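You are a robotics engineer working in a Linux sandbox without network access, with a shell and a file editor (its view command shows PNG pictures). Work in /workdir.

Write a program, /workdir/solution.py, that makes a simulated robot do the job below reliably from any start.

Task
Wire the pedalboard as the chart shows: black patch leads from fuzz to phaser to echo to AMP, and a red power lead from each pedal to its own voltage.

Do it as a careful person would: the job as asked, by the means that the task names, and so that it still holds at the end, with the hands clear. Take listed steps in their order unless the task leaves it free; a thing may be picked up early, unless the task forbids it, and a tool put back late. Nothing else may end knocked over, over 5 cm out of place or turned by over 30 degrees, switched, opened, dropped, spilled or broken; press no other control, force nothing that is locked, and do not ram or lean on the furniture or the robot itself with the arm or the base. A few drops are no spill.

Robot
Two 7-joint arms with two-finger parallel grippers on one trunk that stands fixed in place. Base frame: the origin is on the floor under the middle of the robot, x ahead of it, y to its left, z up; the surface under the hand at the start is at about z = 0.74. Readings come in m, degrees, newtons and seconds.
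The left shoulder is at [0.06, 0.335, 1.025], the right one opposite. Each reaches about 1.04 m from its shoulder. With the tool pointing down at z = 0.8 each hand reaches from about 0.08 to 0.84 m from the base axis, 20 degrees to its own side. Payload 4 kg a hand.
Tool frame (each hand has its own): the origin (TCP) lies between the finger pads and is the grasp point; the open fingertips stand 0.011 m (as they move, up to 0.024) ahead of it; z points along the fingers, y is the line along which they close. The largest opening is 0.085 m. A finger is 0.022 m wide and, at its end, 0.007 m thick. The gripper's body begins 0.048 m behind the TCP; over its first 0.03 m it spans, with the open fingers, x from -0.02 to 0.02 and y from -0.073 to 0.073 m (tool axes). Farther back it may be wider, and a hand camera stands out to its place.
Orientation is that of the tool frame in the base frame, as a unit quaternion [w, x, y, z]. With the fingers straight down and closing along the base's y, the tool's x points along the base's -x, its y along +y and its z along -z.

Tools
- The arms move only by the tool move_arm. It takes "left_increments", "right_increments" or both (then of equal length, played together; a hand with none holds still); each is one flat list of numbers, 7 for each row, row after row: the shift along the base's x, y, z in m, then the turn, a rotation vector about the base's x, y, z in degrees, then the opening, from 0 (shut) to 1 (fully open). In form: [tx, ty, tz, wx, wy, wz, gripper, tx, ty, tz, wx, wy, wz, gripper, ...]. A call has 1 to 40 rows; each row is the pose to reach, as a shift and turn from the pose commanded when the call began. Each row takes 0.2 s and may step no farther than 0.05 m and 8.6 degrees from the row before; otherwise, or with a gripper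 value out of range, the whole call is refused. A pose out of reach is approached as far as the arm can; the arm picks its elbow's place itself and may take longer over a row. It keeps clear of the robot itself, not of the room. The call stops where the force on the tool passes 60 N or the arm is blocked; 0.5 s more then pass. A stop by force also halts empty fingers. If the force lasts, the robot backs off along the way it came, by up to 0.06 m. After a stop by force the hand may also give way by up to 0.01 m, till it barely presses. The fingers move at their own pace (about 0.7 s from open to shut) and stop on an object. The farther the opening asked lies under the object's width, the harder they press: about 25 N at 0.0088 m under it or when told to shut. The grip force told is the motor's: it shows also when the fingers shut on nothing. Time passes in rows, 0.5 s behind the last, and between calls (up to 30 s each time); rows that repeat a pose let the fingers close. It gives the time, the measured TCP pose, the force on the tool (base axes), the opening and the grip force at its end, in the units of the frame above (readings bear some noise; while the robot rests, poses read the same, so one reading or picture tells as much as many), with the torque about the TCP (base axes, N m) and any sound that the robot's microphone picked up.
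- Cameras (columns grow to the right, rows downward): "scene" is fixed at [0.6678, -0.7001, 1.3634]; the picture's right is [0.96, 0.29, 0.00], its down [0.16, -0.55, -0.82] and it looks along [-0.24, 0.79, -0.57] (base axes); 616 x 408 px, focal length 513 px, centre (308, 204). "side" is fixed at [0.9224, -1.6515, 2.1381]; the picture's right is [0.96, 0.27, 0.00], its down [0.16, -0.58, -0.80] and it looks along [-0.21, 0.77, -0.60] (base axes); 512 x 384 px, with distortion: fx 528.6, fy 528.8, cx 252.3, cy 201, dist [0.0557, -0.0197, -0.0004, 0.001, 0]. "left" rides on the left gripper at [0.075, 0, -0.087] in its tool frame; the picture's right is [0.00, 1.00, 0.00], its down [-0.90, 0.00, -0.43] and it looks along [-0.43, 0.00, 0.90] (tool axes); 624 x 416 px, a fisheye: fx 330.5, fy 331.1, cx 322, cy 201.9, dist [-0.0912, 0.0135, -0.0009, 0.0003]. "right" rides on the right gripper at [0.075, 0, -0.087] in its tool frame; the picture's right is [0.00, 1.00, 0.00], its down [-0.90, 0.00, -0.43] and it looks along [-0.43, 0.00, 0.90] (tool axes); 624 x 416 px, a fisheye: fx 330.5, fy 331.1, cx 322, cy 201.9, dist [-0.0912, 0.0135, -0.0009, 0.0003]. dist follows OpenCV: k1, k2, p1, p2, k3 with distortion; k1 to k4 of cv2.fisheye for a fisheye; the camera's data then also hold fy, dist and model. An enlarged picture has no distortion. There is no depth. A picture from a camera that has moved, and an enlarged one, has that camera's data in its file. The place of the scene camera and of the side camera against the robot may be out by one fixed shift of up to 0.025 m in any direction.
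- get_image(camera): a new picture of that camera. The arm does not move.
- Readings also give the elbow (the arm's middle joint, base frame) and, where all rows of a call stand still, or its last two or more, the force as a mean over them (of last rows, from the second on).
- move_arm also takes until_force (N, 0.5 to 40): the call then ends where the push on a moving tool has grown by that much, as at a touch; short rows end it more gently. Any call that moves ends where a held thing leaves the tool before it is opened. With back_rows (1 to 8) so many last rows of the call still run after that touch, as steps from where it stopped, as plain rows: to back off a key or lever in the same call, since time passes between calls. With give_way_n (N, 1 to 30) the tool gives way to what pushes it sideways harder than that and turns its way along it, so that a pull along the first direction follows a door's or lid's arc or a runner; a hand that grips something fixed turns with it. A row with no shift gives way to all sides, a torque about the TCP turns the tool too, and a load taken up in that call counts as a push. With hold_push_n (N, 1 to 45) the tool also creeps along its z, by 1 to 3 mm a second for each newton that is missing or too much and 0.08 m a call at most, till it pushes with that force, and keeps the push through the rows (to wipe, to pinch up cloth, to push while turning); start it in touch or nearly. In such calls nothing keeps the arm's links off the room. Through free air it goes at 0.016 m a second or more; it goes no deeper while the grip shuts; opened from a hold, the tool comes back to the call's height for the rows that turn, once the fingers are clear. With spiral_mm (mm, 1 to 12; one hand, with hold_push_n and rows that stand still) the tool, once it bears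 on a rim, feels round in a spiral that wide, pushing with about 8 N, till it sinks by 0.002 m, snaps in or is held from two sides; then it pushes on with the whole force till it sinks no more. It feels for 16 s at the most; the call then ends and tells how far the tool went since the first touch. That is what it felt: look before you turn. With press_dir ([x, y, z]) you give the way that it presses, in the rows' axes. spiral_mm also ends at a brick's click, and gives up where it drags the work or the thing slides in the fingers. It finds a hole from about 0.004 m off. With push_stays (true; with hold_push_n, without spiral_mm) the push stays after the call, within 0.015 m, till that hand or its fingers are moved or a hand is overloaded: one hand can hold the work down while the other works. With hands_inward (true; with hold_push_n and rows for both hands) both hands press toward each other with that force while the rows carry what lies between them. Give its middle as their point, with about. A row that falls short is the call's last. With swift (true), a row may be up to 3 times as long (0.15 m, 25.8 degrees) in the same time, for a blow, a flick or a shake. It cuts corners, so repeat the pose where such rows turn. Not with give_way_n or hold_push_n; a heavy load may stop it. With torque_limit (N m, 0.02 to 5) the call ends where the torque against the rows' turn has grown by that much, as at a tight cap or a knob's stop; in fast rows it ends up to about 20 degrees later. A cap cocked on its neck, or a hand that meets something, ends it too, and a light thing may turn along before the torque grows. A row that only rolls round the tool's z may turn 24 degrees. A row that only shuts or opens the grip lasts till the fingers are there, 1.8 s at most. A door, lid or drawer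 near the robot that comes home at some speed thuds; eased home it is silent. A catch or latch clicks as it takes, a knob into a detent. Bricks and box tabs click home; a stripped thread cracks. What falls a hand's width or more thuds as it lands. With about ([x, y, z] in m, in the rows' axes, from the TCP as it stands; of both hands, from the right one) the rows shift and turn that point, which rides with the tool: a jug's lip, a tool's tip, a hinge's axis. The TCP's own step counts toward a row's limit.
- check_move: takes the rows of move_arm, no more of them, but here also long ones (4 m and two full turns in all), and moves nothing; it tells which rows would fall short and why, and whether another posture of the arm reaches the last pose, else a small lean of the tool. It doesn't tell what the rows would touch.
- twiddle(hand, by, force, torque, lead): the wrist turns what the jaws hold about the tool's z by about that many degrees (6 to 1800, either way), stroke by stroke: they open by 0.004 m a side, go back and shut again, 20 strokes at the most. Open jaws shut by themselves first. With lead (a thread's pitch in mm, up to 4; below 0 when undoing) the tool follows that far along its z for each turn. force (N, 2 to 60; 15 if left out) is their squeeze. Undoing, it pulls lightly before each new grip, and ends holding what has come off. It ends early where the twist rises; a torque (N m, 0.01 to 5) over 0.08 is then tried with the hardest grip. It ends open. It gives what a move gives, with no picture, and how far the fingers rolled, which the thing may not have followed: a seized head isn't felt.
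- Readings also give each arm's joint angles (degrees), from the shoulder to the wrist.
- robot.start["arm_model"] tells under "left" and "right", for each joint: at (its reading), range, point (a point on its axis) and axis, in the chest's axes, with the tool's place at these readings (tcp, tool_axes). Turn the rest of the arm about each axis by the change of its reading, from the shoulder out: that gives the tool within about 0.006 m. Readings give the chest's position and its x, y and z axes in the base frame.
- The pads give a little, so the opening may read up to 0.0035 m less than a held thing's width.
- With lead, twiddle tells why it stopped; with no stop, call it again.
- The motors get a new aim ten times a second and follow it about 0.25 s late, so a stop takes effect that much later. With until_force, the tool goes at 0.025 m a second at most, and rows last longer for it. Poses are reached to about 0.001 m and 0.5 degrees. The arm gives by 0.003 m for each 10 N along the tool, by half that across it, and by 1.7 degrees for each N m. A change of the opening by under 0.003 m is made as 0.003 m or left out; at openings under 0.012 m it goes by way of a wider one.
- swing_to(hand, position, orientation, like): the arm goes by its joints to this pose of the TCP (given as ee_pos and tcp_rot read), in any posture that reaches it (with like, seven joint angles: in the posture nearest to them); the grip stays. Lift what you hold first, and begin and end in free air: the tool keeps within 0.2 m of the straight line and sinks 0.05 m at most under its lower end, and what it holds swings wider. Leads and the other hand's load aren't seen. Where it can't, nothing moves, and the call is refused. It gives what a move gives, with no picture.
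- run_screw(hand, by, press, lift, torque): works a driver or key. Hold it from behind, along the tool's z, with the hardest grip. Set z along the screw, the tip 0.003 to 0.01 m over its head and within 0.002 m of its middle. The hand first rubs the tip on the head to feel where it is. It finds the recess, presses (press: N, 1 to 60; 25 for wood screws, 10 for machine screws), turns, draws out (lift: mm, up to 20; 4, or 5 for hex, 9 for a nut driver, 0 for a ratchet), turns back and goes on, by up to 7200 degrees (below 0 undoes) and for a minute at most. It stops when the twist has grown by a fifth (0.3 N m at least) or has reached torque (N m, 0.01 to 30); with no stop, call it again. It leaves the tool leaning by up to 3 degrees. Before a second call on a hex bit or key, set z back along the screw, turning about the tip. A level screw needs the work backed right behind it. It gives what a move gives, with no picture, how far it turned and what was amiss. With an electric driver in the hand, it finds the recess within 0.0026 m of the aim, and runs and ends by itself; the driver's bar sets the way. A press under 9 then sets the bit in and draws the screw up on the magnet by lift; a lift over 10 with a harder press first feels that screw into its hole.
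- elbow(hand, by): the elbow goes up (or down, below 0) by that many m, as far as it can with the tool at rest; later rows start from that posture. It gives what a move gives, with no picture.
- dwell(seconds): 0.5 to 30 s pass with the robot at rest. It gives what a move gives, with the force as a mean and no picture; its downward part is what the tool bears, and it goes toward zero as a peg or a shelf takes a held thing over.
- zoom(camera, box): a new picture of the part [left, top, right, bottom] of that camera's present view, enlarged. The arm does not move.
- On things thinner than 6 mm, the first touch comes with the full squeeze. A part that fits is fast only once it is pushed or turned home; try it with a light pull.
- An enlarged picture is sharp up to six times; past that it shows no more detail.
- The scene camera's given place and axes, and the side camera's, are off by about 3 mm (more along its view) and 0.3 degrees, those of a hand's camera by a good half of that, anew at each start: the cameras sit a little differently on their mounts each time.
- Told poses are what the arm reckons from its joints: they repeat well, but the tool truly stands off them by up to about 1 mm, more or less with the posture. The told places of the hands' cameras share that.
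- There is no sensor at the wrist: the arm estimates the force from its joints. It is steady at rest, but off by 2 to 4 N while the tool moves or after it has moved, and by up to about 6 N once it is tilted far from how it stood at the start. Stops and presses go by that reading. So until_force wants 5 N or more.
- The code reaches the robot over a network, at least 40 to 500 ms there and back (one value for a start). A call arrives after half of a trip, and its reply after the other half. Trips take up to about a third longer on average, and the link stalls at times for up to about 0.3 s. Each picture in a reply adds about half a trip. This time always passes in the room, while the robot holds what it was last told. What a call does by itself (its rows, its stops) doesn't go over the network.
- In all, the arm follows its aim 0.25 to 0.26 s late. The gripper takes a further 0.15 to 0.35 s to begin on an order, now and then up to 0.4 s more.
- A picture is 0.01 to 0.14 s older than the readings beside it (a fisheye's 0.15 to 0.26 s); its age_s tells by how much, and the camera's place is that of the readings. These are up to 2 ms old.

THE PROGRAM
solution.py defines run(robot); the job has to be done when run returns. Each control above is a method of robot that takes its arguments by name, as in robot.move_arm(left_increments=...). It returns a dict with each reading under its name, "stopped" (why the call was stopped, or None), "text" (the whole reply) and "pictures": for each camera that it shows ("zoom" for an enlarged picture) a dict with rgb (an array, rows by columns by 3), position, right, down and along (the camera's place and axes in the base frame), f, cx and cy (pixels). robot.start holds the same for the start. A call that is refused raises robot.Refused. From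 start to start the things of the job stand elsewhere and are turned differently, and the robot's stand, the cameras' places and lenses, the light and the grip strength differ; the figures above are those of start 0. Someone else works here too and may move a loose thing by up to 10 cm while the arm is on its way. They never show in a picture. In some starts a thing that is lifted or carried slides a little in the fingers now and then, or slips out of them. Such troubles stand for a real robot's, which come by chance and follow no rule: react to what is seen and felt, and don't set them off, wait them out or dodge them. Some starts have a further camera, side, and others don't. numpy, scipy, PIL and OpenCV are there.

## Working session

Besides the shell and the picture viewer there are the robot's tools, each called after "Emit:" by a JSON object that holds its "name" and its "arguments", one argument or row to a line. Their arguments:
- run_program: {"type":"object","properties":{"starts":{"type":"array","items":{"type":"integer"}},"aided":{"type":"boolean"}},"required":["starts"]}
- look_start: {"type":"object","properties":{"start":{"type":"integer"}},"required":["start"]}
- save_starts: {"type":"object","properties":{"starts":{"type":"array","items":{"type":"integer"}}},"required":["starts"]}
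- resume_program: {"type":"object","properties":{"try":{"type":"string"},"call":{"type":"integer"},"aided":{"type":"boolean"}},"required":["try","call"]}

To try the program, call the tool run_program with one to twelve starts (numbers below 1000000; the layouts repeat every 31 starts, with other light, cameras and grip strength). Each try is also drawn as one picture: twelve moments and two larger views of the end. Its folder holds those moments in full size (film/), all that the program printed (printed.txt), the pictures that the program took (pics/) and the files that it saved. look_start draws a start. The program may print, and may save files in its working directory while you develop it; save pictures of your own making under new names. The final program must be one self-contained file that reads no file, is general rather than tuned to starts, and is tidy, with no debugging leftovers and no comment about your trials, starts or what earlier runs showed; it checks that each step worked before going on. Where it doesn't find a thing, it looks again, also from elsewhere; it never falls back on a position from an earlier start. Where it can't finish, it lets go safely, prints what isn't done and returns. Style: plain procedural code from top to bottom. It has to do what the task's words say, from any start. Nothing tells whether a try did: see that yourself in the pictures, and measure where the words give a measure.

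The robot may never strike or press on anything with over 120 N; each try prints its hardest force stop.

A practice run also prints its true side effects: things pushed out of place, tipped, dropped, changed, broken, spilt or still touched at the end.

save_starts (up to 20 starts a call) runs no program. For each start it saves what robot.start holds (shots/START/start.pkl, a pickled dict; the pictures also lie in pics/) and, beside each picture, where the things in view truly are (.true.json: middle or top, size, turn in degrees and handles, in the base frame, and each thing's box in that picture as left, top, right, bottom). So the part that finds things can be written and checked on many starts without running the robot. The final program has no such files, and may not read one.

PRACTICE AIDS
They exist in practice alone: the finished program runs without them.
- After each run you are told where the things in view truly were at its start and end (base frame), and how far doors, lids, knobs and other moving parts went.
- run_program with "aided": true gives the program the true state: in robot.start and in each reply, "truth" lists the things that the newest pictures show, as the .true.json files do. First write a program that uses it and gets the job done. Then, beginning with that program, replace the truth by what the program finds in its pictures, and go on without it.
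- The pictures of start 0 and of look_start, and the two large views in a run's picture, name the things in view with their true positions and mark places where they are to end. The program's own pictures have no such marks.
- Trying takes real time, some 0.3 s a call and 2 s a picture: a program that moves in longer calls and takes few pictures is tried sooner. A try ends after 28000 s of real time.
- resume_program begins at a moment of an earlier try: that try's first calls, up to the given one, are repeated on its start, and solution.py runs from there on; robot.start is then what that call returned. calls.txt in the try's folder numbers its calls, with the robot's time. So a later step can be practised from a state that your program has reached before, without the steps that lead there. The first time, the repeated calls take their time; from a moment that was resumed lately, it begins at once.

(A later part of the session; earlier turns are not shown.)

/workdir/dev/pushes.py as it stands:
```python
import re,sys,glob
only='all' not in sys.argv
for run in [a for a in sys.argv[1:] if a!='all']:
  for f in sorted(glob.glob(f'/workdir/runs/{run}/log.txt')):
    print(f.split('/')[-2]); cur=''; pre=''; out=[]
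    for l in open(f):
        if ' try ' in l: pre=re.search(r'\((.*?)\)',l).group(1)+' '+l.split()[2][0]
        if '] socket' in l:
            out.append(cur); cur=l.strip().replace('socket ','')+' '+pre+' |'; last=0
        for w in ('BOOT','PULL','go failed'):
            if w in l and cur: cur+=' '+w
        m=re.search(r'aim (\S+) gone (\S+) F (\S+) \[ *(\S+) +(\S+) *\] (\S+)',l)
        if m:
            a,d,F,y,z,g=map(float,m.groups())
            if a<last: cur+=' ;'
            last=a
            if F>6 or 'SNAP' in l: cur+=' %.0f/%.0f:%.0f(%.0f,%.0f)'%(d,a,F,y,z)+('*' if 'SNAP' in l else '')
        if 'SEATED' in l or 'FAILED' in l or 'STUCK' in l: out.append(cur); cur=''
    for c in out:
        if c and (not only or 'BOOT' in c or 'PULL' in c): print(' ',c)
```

```bash
cd /workdir/dev; python3 pushes.py 024_start1 all | cut -c1-700; echo; python3 pushes.py 024_start21 all | cut -c1-700
```

```text
024_start1
  [34] FUZZ OUT 0.96 [-0.8  0.6] 29, 0 r | 11/15:8(-1,2) 19/22:7(0,1) 20/24:7(0,-1) 22/26:8(0,-2) BOOT ; BOOT ;
  [92] FUZZ OUT 0.98 [0.4 0. ] 8, 0 r | BOOT ; 6/10:8(-1,1) 6/12:12(-2,3) 7/14:14(-1,2) 7/16:18(-2,3) 7/17:19(-2,2) 7/17:18(-0,2) 8/17:17(0,2) 9/18:18(-1,2) 9/19:19(-1,2) 9/19:18(-1,3) 9/19:18(-1,3) BOOT ; 13/17:8(1,-1) 13/19:13(0,0) 13/21:16(1,0) 13/23:18(0,1) 14/25:23(0,3) 21/26:11(0,-1) 23/28:11(-0,-0)*
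  [150] PHASER IN 0.98 [-1.4 -1. ] 8, 0 r | 11/15:8(1,4) 11/16:11(1,4) 18/22:6(1,5) 19/24:11(1,4) 19/24:10(1,4) 19/25:10(1,4) 19/25:10(1,3) BOOT ; 5/8:7(1,0) 5/10:9(1,1) 5/12:13(1,1) 5/14:17(1,3) 5/15:16(1,1) 5/16:21(0,2) 5/16:21(1,2) 5/16:19(-0,1) 6/16:20(0,2) BOOT ; 7/9:6(0,-1) 6/11:10(0,-0) 6/13:14(1,1) 7/15:15(1,0) 7/17:20(1,1) 8/19:23(2,1) 8/20:24(2,0) 8/21:24(2,1) 8/21:24(2,1) 9/22:23(2,-0) 10/22:22(2,-0) 10/24:24(2,0) 12/24:23(2,0) 12/25:24(0,0) 12/26:24(1,-1) 13/26:24(1,-0)
  [275] PHASER IN 0.98 [ 0.  -1.3] 8, 0 r | BOOT ; 8/12:8(-1,-0) 8/14:11(-0,1) 8/16:16(0,3) 8/17:17(0,2) 8/18:17(0,2) 8/19:19(-0,2) 10/19:17(-1,0) 10/20:18(-0,2) 10/21:20(-0,3) 10/21:20(-1,2) 11/21:19(-1,1) BOOT ; 14/18:8(1,1) 14/20:12(1,1) 14/22:17(1,2) 14/24:21(1,3) 14/26:23(1,3) 14/27:24(1,2) 14/28:25(2,2) 14/28:25(2,2)
  [335] PHASER OUT 0.98 [-1.8 -0.6] 8, 0 r | BOOT ; 8/12:7(1,1) 8/14:11(1,2) 10/16:13(1,2) 10/18:17(1,3) 10/19:16(2,2) 10/20:18(2,3) 11/21:18(2,3) 11/21:19(2,3) 16/21:8(-0,0) 18/23:8(-0,1) 20/25:8(0,1)*
  [379] ECHO IN 0.97 [-0.8  0.3] 8, 0 r | 20/23:6(2,0) BOOT ; 5/8:6(1,-0) 7/12:10(1,0) 7/14:13(1,0) 7/16:17(2,2) 7/17:18(3,2) 7/17:20(3,2) 7/17:19(2,2) 8/17:16(2,1) 9/18:19(2,1) 9/18:19(2,1) 9/18:19(3,1) 9/19:20(2,1) BOOT ; 12/15:9(-1,1) 12/17:12(2,2) 12/19:15(1,2) 12/21:19(2,3) 12/23:21(3,3) 14/25:21(3,3) 16/27:22(2,2) 17/28:22(3,1) 24/30:10(-1,-1) 26/32:11(-1,-1) 28/34:12(-1,-1)*
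  [443] AMP 0.98 [-1. -0.] 8, 0 r | BOOT ; 8/12:10(2,0) 8/14:13(2,2) 8/16:16(2,1) 8/17:19(2,3) 8/17:19(2,2) 8/17:18(2,0) 10/18:17(1,1) 10/18:18(1,2) 10/19:19(2,3) 10/19:19(2,3) BOOT ; 11/15:9(1,2) 11/17:12(2,2) 11/19:17(2,3) 11/21:18(2,2) 12/23:23(3,4) 19/24:8(-0,-1) 22/26:9(-1,1)*
  [518] ECHO OUT 0.96 [0.4 0.8] 15, 0 r | BOOT ; 3/8:9(3,1) 4/10:12(2,2) 12/16:8(0,-0) 12/18:12(2,1) 12/20:15(4,1) 13/22:18(3,2) 14/22:16(2,-0) 15/24:16(2,0) 19/25:10(2,-1) 21/27:8(1,-0) 24/29:9(1,0)* go failed
  [562] SUPPLY 9V 0.64 [-0.4 -0.9] 0, 0 r | 10/14:8(0,1) 11/16:10(1,2) 15/18:8(2,1)*
  [586] FUZZ 9V 0.59 [-0.8 -2.2] 8, 0 r | 9/13:8(2,-0) 11/15:12(2,1) 15/17:8(2,0)*
  [610] SUPPLY 18V 0.68 [-1.2 -0.3] 8, 0 r | 12/15:7(3,-0) 12/17:10(3,-0) 16/19:5(2,-2)*
  [634] PHASER 18V 0.59 [-0.8 -0.5] 8, 0 r | 12/16:10(-1,1) 13/18:12(-1,2) 17/20:7(-1,-1)*
  [660] SUPPLY 12V 0.6 [-0.8 -1.1] 8, 0 r | 11/14:9(2,2) 11/16:12(2,3) 15/18:5(0,1)*
  [709] ECHO 12V 0.62 [0.2 0.3] 8, 0 r | 9/12:7(1,-0) 11/14:9(1,0) 12/16:12(4,2) 12/18:12(3,1) 16/20:8(1,-1)*

024_start21
  [20] PHASER IN 0.98 [-0.  -3.2] 8, 0 r | BOOT ; 6/10:7(1,1) 7/12:10(-1,2) 8/14:13(0,2) 8/16:17(-0,3) 8/17:18(-2,3) 8/18:19(-1,2) 9/18:19(-1,3) 9/18:19(-2,2) BOOT ; 12/15:7(-2,-0) 12/17:13(-2,2) 12/19:15(-3,1) 12/21:18(-2,1) 13/23:22(-2,2) 13/24:24(-1,3) 20/24:10(-0,-1) 22/26:11(-1,-0)*
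  [75] FUZZ OUT 0.98 [-0.  -2.9] 8, 0 r | BOOT ; 7/11:10(-0,2) 7/13:14(-1,2) 7/15:19(-1,3) 7/15:18(-1,3) 7/16:17(-1,3) 8/17:21(-1,4) BOOT ; 12/17:8(2,1) 13/19:10(0,1) 14/21:14(-0,2) 14/23:17(0,3) 20/25:9(1,-0) 22/27:9(0,-0) 24/29:9(2,0)*
  [141] PHASER OUT 0.98 [ 1.4 -2.3] 8, 0 r | BOOT ; 4/7:6(-0,0) 6/9:7(-0,1) 8/11:7(-0,1) 9/13:10(-1,2) 9/15:12(-1,2) 9/17:15(-0,2) 10/19:18(-0,1) 10/19:18(-0,2) 10/19:20(-0,3) 10/19:19(-0,2) BOOT ; 12/15:7(-1,2) 12/17:12(-1,4) 12/19:17(-1,4) 12/21:20(-1,4) 12/23:23(-0,4) 19/24:10(1,-0) 22/26:10(1,2)*
  [196] ECHO IN 0.97 [ 0.2 -1.9] 15, 0 r | BOOT ; 6/10:7(1,0) 8/12:7(2,0) 8/14:13(4,1) 9/16:14(2,0) 9/18:18(3,3) 9/18:18(3,0) 9/19:18(3,0) 11/19:16(3,-0) 11/20:19(3,1) 11/20:18(3,0) 14/21:10(0,-2) 18/23:10(1,-1) 20/25:9(0,-1)*
  [268] AMP 0.98 [ 0.4 -2.7] 15, 0 r | BOOT ; 9/12:6(-0,1) 11/14:7(1,1) 11/16:12(0,2) 11/18:14(0,1) 12/20:17(1,2) 12/21:21(1,2) 13/21:20(-0,2) 13/21:19(2,1) BOOT ; 14/18:8(3,2) 14/20:11(3,2) 14/22:14(3,1) 14/24:20(4,3) 21/26:11(2,-0) 23/28:10(1,-0) 25/30:10(1,-0)*
  [368] ECHO OUT 0.96 [ 0.4 -2.9] 22, 0 r | BOOT ; BOOT ; 10/13:7(0,-1) 12/15:8(1,-2) 15/19:10(2,1) 15/21:14(2,1) 16/23:17(3,2) 18/25:14(2,1) 19/27:17(2,1) 21/29:18(2,1) 26/31:12(3,-2) 28/33:13(3,1) 28/35:14(1,0) 32/37:11(0,-0)*
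  [421] SUPPLY 9V 0.64 [ 0.2 -2.8] 8, 0 r | 10/14:7(0,1) 11/16:10(0,3) 14/18:9(-1,1)*
  [503] FUZZ 9V 0.68 [-0.2 -3.1] 15, 0 r | 12/14:7(1,1) 12/16:11(-1,3) 13/18:12(-1,2) 17/20:6(-1,0)*
  [529] PHASER 18V 0.58 [-0.2 -3.9] 8, 0 r | 9/11:7(0,2) 10/13:9(-0,3) 10/15:11(-1,4) 14/17:6(1,3)*
  [595] SUPPLY 12V 0.56 [-0.  -3.7] 8, 0 r | 6/8:7(0,2) 7/10:12(2,3) 7/12:12(2,3) 11/14:6(1,-0)*
  [620] ECHO 12V 0.68 [ 0.2 -2.7] 15, 0 r | 8/11:6(2,-0) 9/13:8(3,0) 12/15:6(2,-1)*
```

```bash
cd /workdir; grep -n "def push_home" -A32 /tmp/src_019/e_act.py; grep -n "def press" -A32 /tmp/src_019/e_act.py; ls runs | tail -30
```

```text
010_start4
010_start5
010_start7
011_start0
011_start21
011_start3
011_start7
012_start21
013_start21
014_start21
015_start21
016_start21
017_start21
018_start21
019_start0
019_start1
019_start10
019_start14
019_start21
019_start4
019_start5
019_start7
020_start5
021_start7
022_start7
023_start21
024_start1
024_start10
024_start21
024_start5
```

```bash
cd /workdir; grep -n "socket PHASER IN" -A70 runs/024_start21/printed.txt | cut -c1-200 | head -90
```

```text
(no output)
```

```bash
cd /workdir; ls runs/024_start21; ls /tmp/src_019; grep -n "def " /tmp/src_019/e_act.py; ls dev; sed -n 1,90p runs/024_start21/printed.txt | cut -c1-200
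```

```text
calls.txt
film
film.png
log.txt
marks.pkl
pics
printed.txt
solution.py
a_base.py
b_board.py
c_leads.py
d_plan.py
e_act.py
5:def ready(board, hand):
9:def take_turn(robot, job, hand):
20:def set_gap(robot, hand, gap):
24:def let_go(robot, hand, gap):
35:def holds(hand, width):
39:def carry(robot, hand, stops):
44:def lay_down(robot, hand, stops, gap):
54:def close_look(robot, hand, plug):
65:def pinch(robot, grip):
80:def find_socket(robot, hand, board, kind, socket):
99:def rock(robot, hand, centre, way, advance, gap):
112:def work_along(robot, hand, centre, way, travel, limit, gap=0.0):
136:def change_grip(robot, hand, stops, gap):
144:def insert(robot, board, grip, rise):
172:def connect(robot, job, grip):
203:def shift_lead(robot, grip, stops):
213:def search_board(robot, job):
224:def survey(robot, job):
244:def check_seats(robot, job):
262:def read_table(job, plan):
279:def plug_one_end(robot, job, plan, ends, sockets, done):
304:def free_one_end(robot, job, plan, ends, leads):
324:def next_step(robot, job, plan, kind, index, attempt):
343:def wire(robot, job):
360:def run(robot):
an1.py
an2.py
an3.py
an4.py
b0.pkl
build.sh
cl.py
debug.py
dry.py
ds.py
e1.py
e2.py
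e3.py
e4.py
ev1.py
ev2.py
ev3.py
ev4.py
ex1.py
ex2.py
ex3.py
ex4.py
ex5.py
ex6.py
ex7.py
exp.sh
geo.py
ld.py
lg.py
mates.py
mont.py
mot0.py
pushes.py
rough.pkl
sv.py
t1.py
t2.py
t3.py
t4.py
t5.py
t6.py
t7.py
t8.py
t9.py
Not plugged home: SUPPLY 18V
{'SEATED': 11, 'SHIFT': 11, 'BOOT': 11, 'UNSURE': 1, 'NOTHING': 19} cpu 316
```

```bash
cd /workdir; sed -n 1,95p runs/024_start21/log.txt | cut -c1-200; cat dev/e4.py; cat dev/exp.sh
```

```text
[0] begin
[3] camera left [0.     0.0001 0.    ] 0.53255105
[7] camera right [ 0.     -0.0003  0.    ] 0.58700067
[11] survey [ 0.4698  0.2978 45.0352] 0.83 36.3
[11] leads [(3.4, [(217, 238, -89, 0.91), (219, 272, -89, 0.94)]), (4.0, [(210, 194, -94, 0.87), (212, 159, -94, 0.86)]), (5.7, [(207, 61, -97, 0.9), (204, 95, -95, 0.84)])] 50.0
[11] try right PHASER IN [207  61] (8, 0) 0 gap 0.024 retreat 0.0 0.1
[14] close look [-0.3  3.5  0. ] 2.0 0.8 0.9
[16] down [ 0.3  0.1 -0.8] [-0.7, 0.0, 1.1] None
[17] gap 0.0127 39.9 [-1.9, -0.3, 1.7]
[19] carried True 0.0127 [-0.3, -1.0, -0.1] [29.3, 65.1, -48.9, 60.8, -129.7, -64.7, -29.9]
[20] socket PHASER IN 0.98 [-0.  -3.2]
[22]    push aim 3.0 gone 2.8 F 0.7 [-0.3 -0.9] 0.0127 [0. 0. 0.] 
[23]    push aim 6.0 gone 6.4 F 0.1 [-0.1  0.6] 0.0127 [0. 0. 0.] 
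[24]    push aim 9.0 gone 9.3 F -1.1 [-0.1 -2.1] 0.0127 [0. 0. 0.] 
[25]    push aim 12.0 gone 12.0 F -0.3 [ 1.  -1.6] 0.0127 [ 0. -0. -0.] 
[26]    push aim 15.0 gone 15.3 F 0.4 [-0.8 -1.9] 0.0127 [ 0. -0. -0.] 
[27]    push aim 18.0 gone 17.0 F 4.0 [-0.1 -0.8] 0.0127 [ 0. -0. -0.] 
[28]    push aim 21.0 gone 20.4 F 2.1 [-0.1 -1.7] 0.0127 [ 0. -0. -0.] 
[29]    push aim 24.0 gone 23.2 F 3.5 [ 1.6 -0.6] 0.0127 [ 0. -0. -0.] 
[29] BOOT 0.0182
[33]    push aim 3.0 gone 0.5 F 3.0 [0.5 1.3] 0.0065 [0. 0. 0.] 
[34]    push aim 6.0 gone 3.1 F 5.3 [ 0.6 -0.2] 0.0068 [0. 0. 0.] 
[35]    push aim 8.0 gone 4.7 F 6.0 [0.9 0.8] 0.0076 [0. 0. 0.] 
[36]    push aim 10.0 gone 6.1 F 6.6 [1.1 0.6] 0.0076 [0. 0. 0.] 
[37]    push aim 12.0 gone 7.3 F 10.5 [-0.7  2.3] 0.0076 [0. 0. 0.] 
[38]    push aim 14.0 gone 8.1 F 13.0 [0.1 1.7] 0.0076 [ 0.  -0.   0.1] 
[39]    push aim 16.0 gone 8.3 F 16.7 [-0.3  3. ] 0.0076 [ 0.  -0.   0.1] 
[40]    push aim 17.1 gone 8.4 F 17.5 [-1.8  2.7] 0.0076 [ 0.  -0.   0.3] 
[41]    push aim 17.7 gone 8.5 F 19.0 [-1.3  1.6] 0.0076 [ 0.1 -0.1  0.5] 
[42]    push aim 17.7 gone 8.6 F 19.2 [-1.3  2.6] 0.0076 [ 0.1 -0.1  0.5] 
[43]    push aim 17.7 gone 8.6 F 19.0 [-1.5  2.5] 0.0076 [ 0.2 -0.2  0.7] 
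[44] BOOT 0.0142
[48]    push aim 3.0 gone 2.8 F 0.8 [-1.3 -0.9] 0.0065 [0. 0. 0.] 
[49]    push aim 6.0 gone 5.8 F 0.1 [-1.7 -1.4] 0.0065 [0. 0. 0.] 
[50]    push aim 9.0 gone 8.9 F 0.6 [-0.8 -1.1] 0.0068 [ 0. -0. -0.] 
[51]    push aim 12.0 gone 11.9 F 0.1 [-1.3 -1.2] 0.0076 [ 0. -0. -0.] 
[52]    push aim 15.0 gone 12.0 F 7.3 [-2.  -0.2] 0.0076 [ 0. -0. -0.] 
[53]    push aim 17.0 gone 12.0 F 12.7 [-2.3  1.6] 0.0076 [ 0. -0. -0.] 
[54]    push aim 19.0 gone 12.2 F 15.1 [-2.6  1.3] 0.0076 [ 0.1 -0.1  0.1] 
[55]    push aim 21.0 gone 12.4 F 18.4 [-2.3  1.4] 0.0076 [ 0.2 -0.2  0.1] 
[56]    push aim 23.0 gone 12.8 F 22.3 [-1.8  2.3] 0.0076 [ 0.3 -0.3  0.2] 
[57]    push aim 24.2 gone 13.0 F 24.5 [-1.3  2.8] 0.0076 [ 0.4 -0.4  0.4] 
[58]    push aim 24.4 gone 19.5 F 9.6 [-0.1 -1.2] 0.0076 [ 0.4 -0.4  0.6] 
[59]    push aim 26.4 gone 21.8 F 10.7 [-1.3 -0.3] 0.0076 [ 0.4 -0.4  0.6] SNAP
[63] SEATED PHASER IN 125.7
[66] survey [ 0.4695  0.2976 45.092 ] 0.83 128.3
[66] leads [(9.2, ['PHASER IN', (204, 99, -54, 0.85)]), (0.4, [(219, 272, -89, 0.94), (217, 238, -89, 0.91)]), (3.0, [(213, 195, -83, 0.85), (210, 160, -84, 0.82)])] 4.0
[66] try right FUZZ OUT [204  99] (8, 0) 0 gap 0.024 retreat 0.0 0.3
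[69] close look [-2.2  2.6  0. ] -0.6 0.79 0.85
[71] down [ 0.5 -0.   0.2] [-0.9, -0.1, 0.7] None
[72] gap 0.0127 39.4 [-1.0, -0.1, 0.7]
[74] carried True 0.0127 [-1.0, -0.4, -1.2] [34.4, 65.1, -47.9, 59.6, -130.4, -64.9, -33.5]
[75] socket FUZZ OUT 0.98 [-0.  -2.9]
[77]    push aim 3.0 gone 3.7 F -0.7 [-0.8 -0.1] 0.0127 [0. 0. 0.] 
[78]    push aim 6.0 gone 6.2 F -1.1 [-1.4 -0. ] 0.0127 [0. 0. 0.] 
[79]    push aim 9.0 gone 8.8 F 0.4 [-1.1 -0.5] 0.0127 [0. 0. 0.] 
[80]    push aim 12.0 gone 11.5 F 0.5 [-0.6 -0.3] 0.0127 [0. 0. 0.] 
[81]    push aim 15.0 gone 14.9 F 0.4 [-0.4 -1.8] 0.0127 [0. 0. 0.] 
[82]    push aim 18.0 gone 16.5 F 3.5 [-1.1 -1. ] 0.0127 [0. 0. 0.] 
[83]    push aim 21.0 gone 20.6 F 2.8 [-1. -0.] 0.0127 [0. 0. 0.] 
[84]    push aim 24.0 gone 23.2 F 3.3 [-0.7  0.7] 0.0127 [0. 0. 0.] 
[84] BOOT 0.0182
[88]    push aim 3.0 gone 3.7 F -0.3 [ 1.1 -0.2] 0.0068 [0. 0. 0.] 
[89]    push aim 6.0 gone 7.0 F -2.3 [ 2.  -0.1] 0.008 [0. 0. 0.] 
[90]    push aim 9.0 gone 7.1 F 5.7 [0.2 1.6] 0.008 [0. 0. 0.] 
[91]    push aim 11.0 gone 7.1 F 9.8 [-0.3  2. ] 0.008 [0. 0. 0.] 
[92]    push aim 13.0 gone 7.3 F 13.6 [-0.7  2. ] 0.008 [ 0. -0.  0.] 
[93]    push aim 15.0 gone 7.4 F 18.7 [-1.2  3.2] 0.008 [ 0. -0.  0.] 
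[94]    push aim 15.2 gone 7.4 F 17.5 [-0.7  2.6] 0.008 [ 0.1 -0.1  0.3] 
[95]    push aim 15.8 gone 7.4 F 17.3 [-0.7  3.1] 0.008 [ 0.1 -0.1  0.4] 
[96]    push aim 16.6 gone 7.5 F 20.6 [-1.2  4.1] 0.008 [ 0.2 -0.2  0.7] 
[97] BOOT 0.0142
[101]    push aim 3.0 gone 2.3 F -1.1 [ 0.6 -1.6] 0.0065 [0. 0. 0.] 
[102]    push aim 6.0 gone 5.9 F 0.6 [ 1.3 -1.9] 0.0065 [0. 0. 0.] 
[103]    push aim 9.0 gone 8.9 F 0.1 [ 0.4 -0.8] 0.0112 [-0.  0. -0.] 
[104]    push aim 12.0 gone 10.0 F 4.5 [1.4 0.1] 0.0076 [-0.  0. -0.] 
[105]    push aim 14.0 gone 11.9 F 3.7 [2.  0.2] 0.0084 [-0.  0. -0.] 
[106]    push aim 17.0 gone 12.5 F 8.2 [2.  1.2] 0.0084 [-0.  0. -0.] 
[107]    push aim 19.0 gone 13.2 F 10.0 [0.4 1.1] 0.0084 [-0.  0. -0.] 
[108]    push aim 21.0 gone 13.9 F 14.1 [-0.   1.9] 0.0084 [-0.  0. -0.] 
[109]    push aim 23.0 gone 14.2 F 16.9 [0.5 3.3] 0.0084 [-0.  0. -0.] 
[110]    push aim 25.0 gone 20.2 F 9.4 [ 1.2 -0. ] 0.0084 [-0.1  0.1  0.3] 
[111]    push aim 27.0 gone 22.0 F 9.1 [ 0. -0.] 0.0084 [-0.1  0.1  0.3] 
[112]    push aim 29.0 gone 23.9 F 9.3 [1.6 0.1] 0.0084 [-0.1  0.1  0.3] SNAP
[116] SEATED FUZZ OUT 215.8
[119] survey [ 0.4695  0.2973 45.1057] 0.81 218.8
[119] leads [(10.4, ['PHASER IN', 'FUZZ OUT']), (0.6, [(219, 273, -89, 0.94), (217, 238, -89, 0.9)]), (1.9, [(210, 160, -84, 0.85), (213, 195, -83, 0.86)])] 50.0
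[119] WAY [414  67]
[119] SHIFT right [454  69] [129. -15.   0.] 0.04 to [485 172] 34 5.9
[123] down [ 0.4 -0.5  1.1] [0.1, 1.5, 1.0] None
[124] gap 0.0021 39.4 [0.2, 1.5, 0.9]
[132] survey [ 0.4698  0.2997 44.881 ] 0.42 256.2
[132] leads [(11.4, ['PHASER IN', 'FUZZ OUT']), (1.1, [(215, 195, -84, 0.9), (213, 160, -84, 0.84)]), (0.3, [(218, 238, -89, 0.93), (220, 273, -89, 0.96)])] 50.0
[132] try right PHASER OUT [213 160] (8, 0) 0 gap 0.024 retreat 0.0 0.2
[135] close look [0.5 1.8 0. ] 2.4 0.81 0.84

def run(robot):
    note(robot.start); hand='right'
    pic=note(robot.get_image(camera='right'))['pictures']['right']; lenses[hand]=mount(hand,pic)
    board, score = spot_board([pic])
    job = {'board': board, 'table': None, 'working': 'right', 'view': 0, 'failed': [], 'stuck': set(),
           'seated': {kind: [[], [], []] for kind in WIRING}, 'earlier': {kind: [] for kind in WIRING}}
    for kind,(tu,tv,th) in (('power',(0.40,0.205,90)),('power',(0.31,0.20,90)),('patch',(0.20,0.11,-90))):
        plan=survey(robot,job); found=read_table(job,plan); board=job['board']
        leads=[l for l in found[kind][0] if all(l['ends'])]
        leads.sort(key=lambda l:min(on_board(board,e['centre'])[1] for e in l['ends']))
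        best=None
        for lead in leads[:2]:
            path=lead['path']; mid=np.mean([e['centre'] for e in lead['ends']],0)
            for k in range(24,len(path)-24):
                point=path[k]*[1,1,0]+(TABLE+0.002)*UP; yaw=bearing(path[k-2]-path[k+2])
                for turn,pitch in itertools.product((0,180),(0,15,25)):
                    g={'angles':(0,pitch,0),'ahead':-FINGERTIP*np.sin(np.radians(pitch)),'width':PLUGS[kind]['cable'],'floor':-0.0007,'point':point,'hand':hand}
                    g=fit_fingers(job,plan,g,point,yaw+turn)
                    if g and worst_reach(hand,grip_stops(g))>0.004:
                        c=g['cost']+0.3*abs(k-len(path)/2)+0.05*pitch+0.005*abs(wrap(yaw+turn-board[2]))+(3 if lead is leads[1] else 0)
                        if best is None or c<best[0]: best=(c,g,mid,k)
        c,g,mid,k=best; print(kind,round(c,1),k,np.round(g['angles']),np.int32(np.array(on_board(board,g['point']))*1000))
        theta=board[2]+th; turn=wrap(theta-bearing(mid-g['point'])); ang=(g['angles'][0]+turn,*g['angles'][1:])
        P=place(board,tu,tv,TABLE+0.002); H=0.125+PLUGS[kind]['tip']+0.06
        def at(p,h,a=ang): return holding(g['held'],p+h*UP,a)
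        over=g['point']+0.6*(mid-g['point'])*[1,1,0]-0.05*heading(board[2])
        go(robot,hand,grip_stops(g)[:1],g['gap'])
        if not pinch(robot,g): print('no pinch'); continue
        ok=carry(robot,hand,[at(g['point']+0.15*(over-g['point']),0.08,g['angles']),at(over,H,g['angles']),at(P+0.01*heading(theta),H)])
        print(ok,now['right_finger_gap']); robot.zoom(camera='scene',box=[100,20,520,340]); _kept.append(dict(call=-1))
        apex=P-0.165*heading(theta)
        lay_down(robot,hand,[at(P-0.05*heading(theta),H-0.07),at(P-0.115*heading(theta),0.06),at(apex,0.001)],g['gap'])
    survey(robot,job)
#!/bin/bash
cd /workdir; cat src/*.py $1 dev/debug.py > solution.py; python3 -m py_compile solution.py
```

```bash
cd /workdir/dev; python3 pushes.py 023_start21 all | cut -c1-900;  python3 pushes.py 022_start7 all | cut -c1-900; python3 pushes.py 021_start7 all | cut -c1-900; sed -n 99,172p /tmp/src_019/e_act.py
```

```text
023_start21
022_start7
021_start7
def rock(robot, hand, centre, way, advance, gap):
    """Rock the held plug about its own axis, through centre, while the aim advances along it."""
    position, axes = tool_pose(hand)
    angles = []
    for side in (10.0, -10.0):
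        turn = Rotation.from_rotvec(side * way, degrees=True).as_matrix()
        if reach_margin(hand, centre + turn @ (position - centre), turn @ axes) > 0.002:
            angles += [side / 2, side, side / 2, 0.0]
    angles = angles or [0.0]
    rows = [float(x) for k, a in enumerate(angles, 1) for x in (*(advance * k / len(angles) * way), *(a * way), gap / OPENING)]
    return note(robot.move_arm(**{hand + '_increments': rows}, about=[float(x) for x in centre - position]))


def work_along(robot, hand, centre, way, travel, limit, gap=0.0):
    """Work the held plug along its socket with no more than the limit's force, rocking it where it binds.

    It ends at a snap. Gives how far the hand went."""
    start, idle = tool_pose(hand)[0], np.array(now[hand + '_force'])
    aim = gone = force = 0.0
    stalls = 0
    while not now['snapped'] and gone < travel and stalls < (4 if limit > 15.0 else 1):
        step = float(np.clip(min((limit - force) / 2000, limit / 1500 - aim + gone), 0.0, 0.004 if force < 5.0 else 0.002))
        if force < 10.0 and aim - gone < 0.007:
            reply = nudge(robot, hand, step * way, gap, rows=2)
        else:
            reply = rock(robot, hand, centre + gone * way, way, step, gap)
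        aim, before = aim + step, gone
        gone, force = (tool_pose(hand)[0] - start) @ way, (idle - now[hand + '_force']) @ way
        stalls = stalls + 1 if step < 0.0012 and gone - before < 0.0006 else 0
        log('   push aim %.1f gone %.1f F %.1f' % (aim * 1000, gone * 1000, force), np.round((now[hand + '_force'] - idle) @ attitude(bearing(way)), 1)[1:], now[hand + '_finger_gap'], 'SNAP' * now['snapped'])  #D
        if reply['stopped']:
            return gone
    if aim - gone > 0.0015:
        nudge(robot, hand, (gone - aim) * way, gap)
    return gone


def change_grip(robot, hand, stops, gap):
    """Slide the opened fingers along a plug that stands in its socket, and close them to the gap."""
    set_gap(robot, hand, 0.022)
    angles = tool_angles(hand)
    go(robot, hand, [(stop, angles) for stop in stops], 0.022, step=0.005, until_force=9.0)
    set_gap(robot, hand, gap)


def insert(robot, board, grip, rise):
    """Work the plug into its socket. Gives 'home', 'out' (it is before the socket again) or 'stuck'."""
    hand, inward = grip['hand'], heading(board[2])
    centre = place(board, SOCKETS[grip['socket']], BARREL, JACK_Z)
    long_pin, full = grip['kind'] == 'patch', PLUGS[grip['kind']]['tip'] - BARREL
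    now['snapped'], depth = False, -0.005
    go(robot, hand, [socket_stop(board, grip, depth, rise)], 0.0, step=0.01, until_force=SNAG)
    if long_pin:
        depth += work_along(robot, hand, centre, inward, 0.013, 12.0)
    if depth > 0.006 or not long_pin:
        depth += work_along(robot, hand, centre, inward, full + 0.006 - depth, 19.0)
    if long_pin and depth > 0.011 and not now['snapped']:
        log('BOOT')  #D
        behind = tool_pose(hand)[0] - 0.034 * inward
        change_grip(robot, hand, [behind, behind - 0.009 * UP], 0.006)
        work_along(robot, hand, centre, inward, max(full - depth, 0.0) + 0.02, 25.0, 0.006)
        if not now['snapped']:
            behind = tool_pose(hand)[0] + 0.009 * UP
            change_grip(robot, hand, [behind, behind + 0.025 * inward], 0.0)
            depth = full
    if now['snapped']:
        return 'home'
    log('PULL', round(depth, 4))  #D
    if depth > 0.003 and work_along(robot, hand, centre, -inward, depth, 19.0) < depth - 0.004:
        return 'stuck'
    return 'out' if carry(robot, hand, [socket_stop(board, grip, -STAND_OFF)]) or depth < 0.003 else 'stuck'


def connect(robot, job, grip):
```

```bash
cd /workdir; for r in 020_start5 021_start7 022_start7; do echo == $r; cat runs/$r/printed.txt | cut -c1-220 | head -60; done; cat dev/e3.py; cat dev/e2.py
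```

```text
== 020_start5
[ 0.6562 -0.18    0.8067] [46.9056 14.8257 -0.1723]
aim 4.0 gone 3.5 F -0.4 at [16.3 -0.   0. ] rot [-0.1  0.  -0. ] F [ 2. -1. -1.] T [0.16 0.37 0.04] 0.0128 
aim 8.0 gone 7.6 F 1.2 at [20.4  0.1  0. ] rot [-0.  -0.   0.1] F [ 1. -1.  0.] T [0.02 0.31 0.27] 0.0128 
aim 12.0 gone 11.7 F 0.7 at [24.6  0.2 -0.1] rot [-0.1 -0.4  0.3] F [ 1. -0.  0.] T [-0.14  0.37 -0.03] 0.0128 
aim 16.0 gone 13.2 F 4.1 at [26.   0.3 -0.2] rot [ 0.  -0.2  0.3] F [-2.  1.  2.] T [-0.1   0.24 -0.08] 0.0128 
aim 4.0 gone 0.6 F 4.9 at [26.6  0.1 -0.2] rot [ 0.1 -0.1  0.4] F [-3.  2.  2.] T [-0.14  0.39  0.06] 0.0128 
aim 8.0 gone 2.6 F 10.1 at [28.6  0.2  0. ] rot [0.  0.2 0.4] F [-9.  3.  2.] T [-0.03  0.43  0.1 ] 0.0128 
aim 10.0 gone 7.6 F 5.8 at [33.6  0.1  1.1] rot [-0.  -0.3  0.3] F [-4. -0. -0.] T [0.26 0.23 0.03] 0.0128 
aim 12.0 gone 7.8 F 8.3 at [33.8  0.1  1.1] rot [-0.  -0.   0.3] F [-7.  0.  0.] T [0.31 0.31 0.02] 0.0128 
aim 14.0 gone 7.9 F 12.1 at [33.9  0.1  1.1] rot [0.1 0.3 0.3] F [-11.   1.   2.] T [0.36 0.42 0.06] 0.0128 
aim 16.0 gone 10.1 F 12.6 at [36.1 -0.5  2.4] rot [0.1 0.4 0.4] F [-11.   3.   5.] T [-0.08  0.43  0.06] 0.0128 
aim 18.0 gone 11.6 F 13.3 at [37.6 -0.4  3. ] rot [0.1 0.5 0. ] F [-12.   5.   8.] T [-0.28  0.61 -0.11] 0.0128 
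aim 20.0 gone 13.7 F 14.7 at [39.7 -0.4  4.1] rot [0.2 0.7 0.1] F [-13.   3.   8.] T [-0.01  0.58  0.02] 0.0124 
aim 22.0 gone 16.4 F 14.6 at [42.4 -0.3  5. ] rot [0.  0.6 0.1] F [-13.   5.  11.] T [-0.22  0.55  0.02] 0.0121 
aim 24.0 gone 24.1 F 5.1 at [50.   0.5 10.8] rot [-0.1 -0.6  0.1] F [-4.  3. 14.] T [-0.11  0.65 -0.13] 0.0 
aim 26.0 gone 24.3 F 7.9 at [50.2  0.5 10.7] rot [-0.1 -0.5  0.1] F [-6.  4. 15.] T [-0.06  0.75 -0.13] 0.0 
aim 28.0 gone 26.2 F 8.8 at [52.1 -0.1 10.9] rot [-0.1 -0.5  0.1] F [-7.  4. 16.] T [-0.14  0.68 -0.02] 0.0 
aim 30.0 gone 26.2 F 13.2 at [52.2 -0.2 10.9] rot [-0.1 -0.2  0.1] F [-12.   5.  17.] T [-0.11  0.7   0.  ] 0.0 
aim 32.0 gone 26.4 F 17.3 at [52.3 -0.6 10.7] rot [0.1 0.3 0.2] F [-16.   5.  18.] T [-0.19  0.7  -0.26] 0.0 
aim 32.9 gone 26.4 F 2.0 at [52.4  1.2 11.9] rot [-6.2  0.5  0. ] F [-1. -0.  2.] T [ 0.19  0.52 -0.04] 0.0 
{} cpu 0
== 021_start7
[0.502  0.1503 0.8075] [47.2136 15.244  -0.1396]
4 at [ 4.   0.2 -0.7] rot [ 0.1  0.1 -0.1] F [-1.9  0.1 -2. ] T [ 0.09 -0.24 -0.03] 0.0128 False
8 at [ 8.6  0.1 -0.3] rot [0.  0.1 0. ] F [-0.4  0.2 -0.6] T [ 0.05 -0.07  0.01] 0.0128 False
12 at [12.2  0.5  0. ] rot [0.  0.1 0. ] F [-0.5  0.4 -1. ] T [ 0.01 -0.1  -0.09] 0.0128 False
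16 at [16.6 -0.1 -0.1] rot [0.  0.1 0. ] F [-0.7  1.4 -2. ] T [-0.13 -0.23 -0.13] 0.0128 False
20 at [19.9  0.   0.1] rot [0.  0.1 0. ] F [-2.  -0.2 -1.3] T [ 0.09 -0.12 -0.04] 0.0128 False
24 at [21.9  0.   0.3] rot [ 0.1  0.5 -0.3] F [-5.  -0.6 -0.7] T [ 0.12  0.1  -0.12] 0.0128 False
26 at [25.3  0.2 -0.1] rot [ 0.1  0.5 -0.5] F [-2.4 -0.8 -0.7] T [ 0.06  0.05 -0.03] 0.0128 False
30 at [27.9  0.1 -0.6] rot [ 0.2  0.7 -0.4] F [-6.5  1.2  0.4] T [-0.09 -0.02 -0.05] 0.0128 False
32 at [28.5  0.1 -0.7] rot [ 0.1  0.9 -0.6] F [-10.4   1.3   0.6] T [-0.16 -0.03 -0.09] 0.0128 False
34 at [29.1 -0.1 -0.5] rot [ 0.   1.  -0.5] F [-12.    1.2   1.9] T [-0.11  0.18 -0.07] 0.0128 False
36 at [29.6 -0.1 -0.4] rot [-0.   1.3 -0.5] F [-15.9   1.3   3.1] T [-0.23  0.17 -0.11] 0.0128 False
38 at [31.8  0.1  0.3] rot [-0.1  1.4 -0.5] F [-16.3   0.3   4.6] T [-0.04  0.36 -0.09] 0.0128 False
40 at [33.8  0.1  1. ] rot [-0.1  1.4 -0.5] F [-15.1   0.2   5.2] T [-0.04  0.48 -0.04] 0.0128 False
42 at [35.6 -0.   1.1] rot [-0.   1.6 -0.4] F [-18.6  -0.4   6.5] T [-0.06  0.35 -0.03] 0.0128 False
44 at [36.9  0.1  1.4] rot [-0.   1.6 -0.4] F [-19.6  -1.1   6.3] T [0.05 0.28 0.02] 0.0128 False
46 at [38.6  0.1  1.6] rot [ 0.   1.7 -0.4] F [-19.9  -1.1   6.7] T [0.09 0.41 0.02] 0.0128 False
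[  3.7   4.6  -0.8 -13.1  -2.4  -7.3   6.8]
{} cpu 0
== 022_start7
4 0.0 at [ 3.8  0.2 -0.3] rot [ 0.1  0.1 -0. ] F [-1.6 -0.4 -1.1] T [ 0.18 -0.24  0.02] 0.0128 False
8 0.1 at [ 7.8  0.1 -0.4] rot [0. 0. 0.] F [-0.8 -0.9 -1.9] T [ 0.07 -0.18  0.06] 0.0128 False
12 0.1 at [12.1 -0.4 -0.3] rot [0. 0. 0.] F [ 0.   0.8 -0.9] T [-0.01 -0.01 -0.13] 0.0128 False
16 0.0 at [16.3 -0.6  0.1] rot [0.1 0.1 0.1] F [-0.8  2.9 -0.9] T [-0.09 -0.08 -0.04] 0.0128 False
20 0.0 at [19.4 -0.8 -0.2] rot [ 0.1  0.2 -0.2] F [-2.2  2.5 -1.9] T [ 0.03 -0.14 -0.01] 0.0128 False
24 0.1 at [21.3 -0.7 -0.5] rot [ 0.1  0.5 -0.2] F [-6.3  1.2  0. ] T [0.08 0.   0.07] 0.0128 False
26 0.7 at [21.8 -0.4 -0.5] rot [-0.1  0.3  0.1] F [-9.8  1.8 -0.3] T [ 0.13 -0.1   0.06] 0.0128 False
28 1.1 at [26.  -0.7 -0.1] rot [0. 0. 0.] F [-5.1  1.7 -2.6] T [ 0.02 -0.11 -0.04] 0.0128 False
30 0.5 at [27.4 -0.4  0.6] rot [0.1 0.1 0. ] F [-8.6  2.  -0.1] T [ 0.   -0.15 -0.01] 0.0128 False
32 0.7 at [27.6 -0.4  0.5] rot [ 0.1  0.6 -0. ] F [-12.6   2.1   1. ] T [-0.03 -0.03 -0.05] 0.0128 False
34 1.1 at [27.8 -0.3  0.7] rot [-0.2 -0.3  0.1] F [-14.2   0.6   1.1] T [0.11 0.02 0.01] 0.0128 False
36 1.6 at [29.6 -0.4  1.9] rot [0.  0.1 0.1] F [-15.2   1.2   3. ] T [0.06 0.12 0.06] 0.0128 False
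38 1.6 at [29.9 -0.3  1.8] rot [ 0.1  0.4 -0.3] F [-18.5   1.7   4.1] T [0.14 0.23 0.03] 0.0128 False
40 2.0 at [33.7 -0.2  3.3] rot [-0.2 -0.2 -0.2] F [-16.4   1.2   5. ] T [0.22 0.13 0.11] 0.012 False
42 1.6 at [34.9 -0.1  3.6] rot [-0.2  0.1  0.3] F [-18.7   0.7   6.3] T [0.26 0.28 0.14] 0.012 False
44 1.8 at [42.1 -1.1  9.6] rot [ 0.4 -0.9 -0.3] F [-10.2   1.7   9.1] T [ 0.06 -0.03  0.04] 0.0 False
46 0.5 at [42.5 -1.   9.4] rot [-0.1  0.2 -0.2] F [-15.5   1.3  12.5] T [-0.03  0.21 -0.03] 0.0 False
48 0.9 at [42.6 -1.1  9.4] rot [0.  0.4 0.2] F [-20.5   1.3  13.3] T [ 0.02  0.29 -0.11] 0.0 False
{} cpu 0

def run(robot):
    note(robot.start); hand='right'; lenses[hand]={'fix':0}
    p0,R0=tool_pose(hand); yaw=tool_angles(hand)[0]; A=np.array([heading(yaw),heading(yaw+90),UP]).T; inward=A[:,0]
    idle=np.array(now['right_force']); T0=np.array(now['right_wrist_torque'])
    aim=0; lift=0; 
    for k in range(30):
        p,R=tool_pose(hand); Fv=(np.array(now['right_force'])-idle)@A; F=-Fv[0]; gone=(p-p0)@inward
        step=0.004 if F<4 else 0.002
        if F>20 or now['snapped'] or aim>0.055: break
        lag=max(aim-gone,0)
        d=0.25*lag-lift; lift+=d
        turn=-Rotation.from_matrix(R@R0.T).as_rotvec(degrees=True)*(F>3)
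        row=[*(step*inward+d*UP),*turn,0.0]
        note(robot.move_arm(right_increments=[float(x) for x in [*(np.array(row)/2),*row]])); aim+=step
        p,R=tool_pose(hand)
        print('%.0f'%(aim*1000),'%.1f'%(lift*1000),'at',np.round((p-p0)@A*1000,1),'rot',np.round(Rotation.from_matrix(R@R0.T).as_rotvec(degrees=True)@A,1),'F',np.round((np.array(now['right_force'])-idle)@A,1),'T',np.round((np.array(now['right_wrist_torque'])-T0)@A,2),now['right_finger_gap'],now['snapped'])

def run(robot):
    global log
    note(robot.start); hand='right'; lenses[hand]={'fix':0}
    p0,R0=tool_pose(hand); yaw=tool_angles(hand)[0]; A=np.array([heading(yaw),heading(yaw+90),UP]).T; inward=A[:,0]
    print(p0,tool_angles(hand))
    def lg(*a):
        p,R=tool_pose(hand)
        if 'push' in str(a[0]): print(a[0][8:],'at',np.round((p-p0)@A*1000,1),'rot',np.round(Rotation.from_matrix(R@R0.T).as_rotvec(degrees=True)@A,1),'F',np.round(np.array(now['right_force'])@A,0),'T',np.round(np.array(now['right_wrist_torque'])@A,2),a[2],a[3])
    log=lg
    centre=p0*[1,1,0]+JACK_Z*UP+0.046*inward
    go(robot,hand,[(p0+0.012*inward,tool_angles(hand))],0.0,step=0.01,until_force=SNAG)
    d=work_along(robot,hand,centre,inward,0.013,12.0)
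    work_along(robot,hand,centre,inward,0.041-d,19.0)
```

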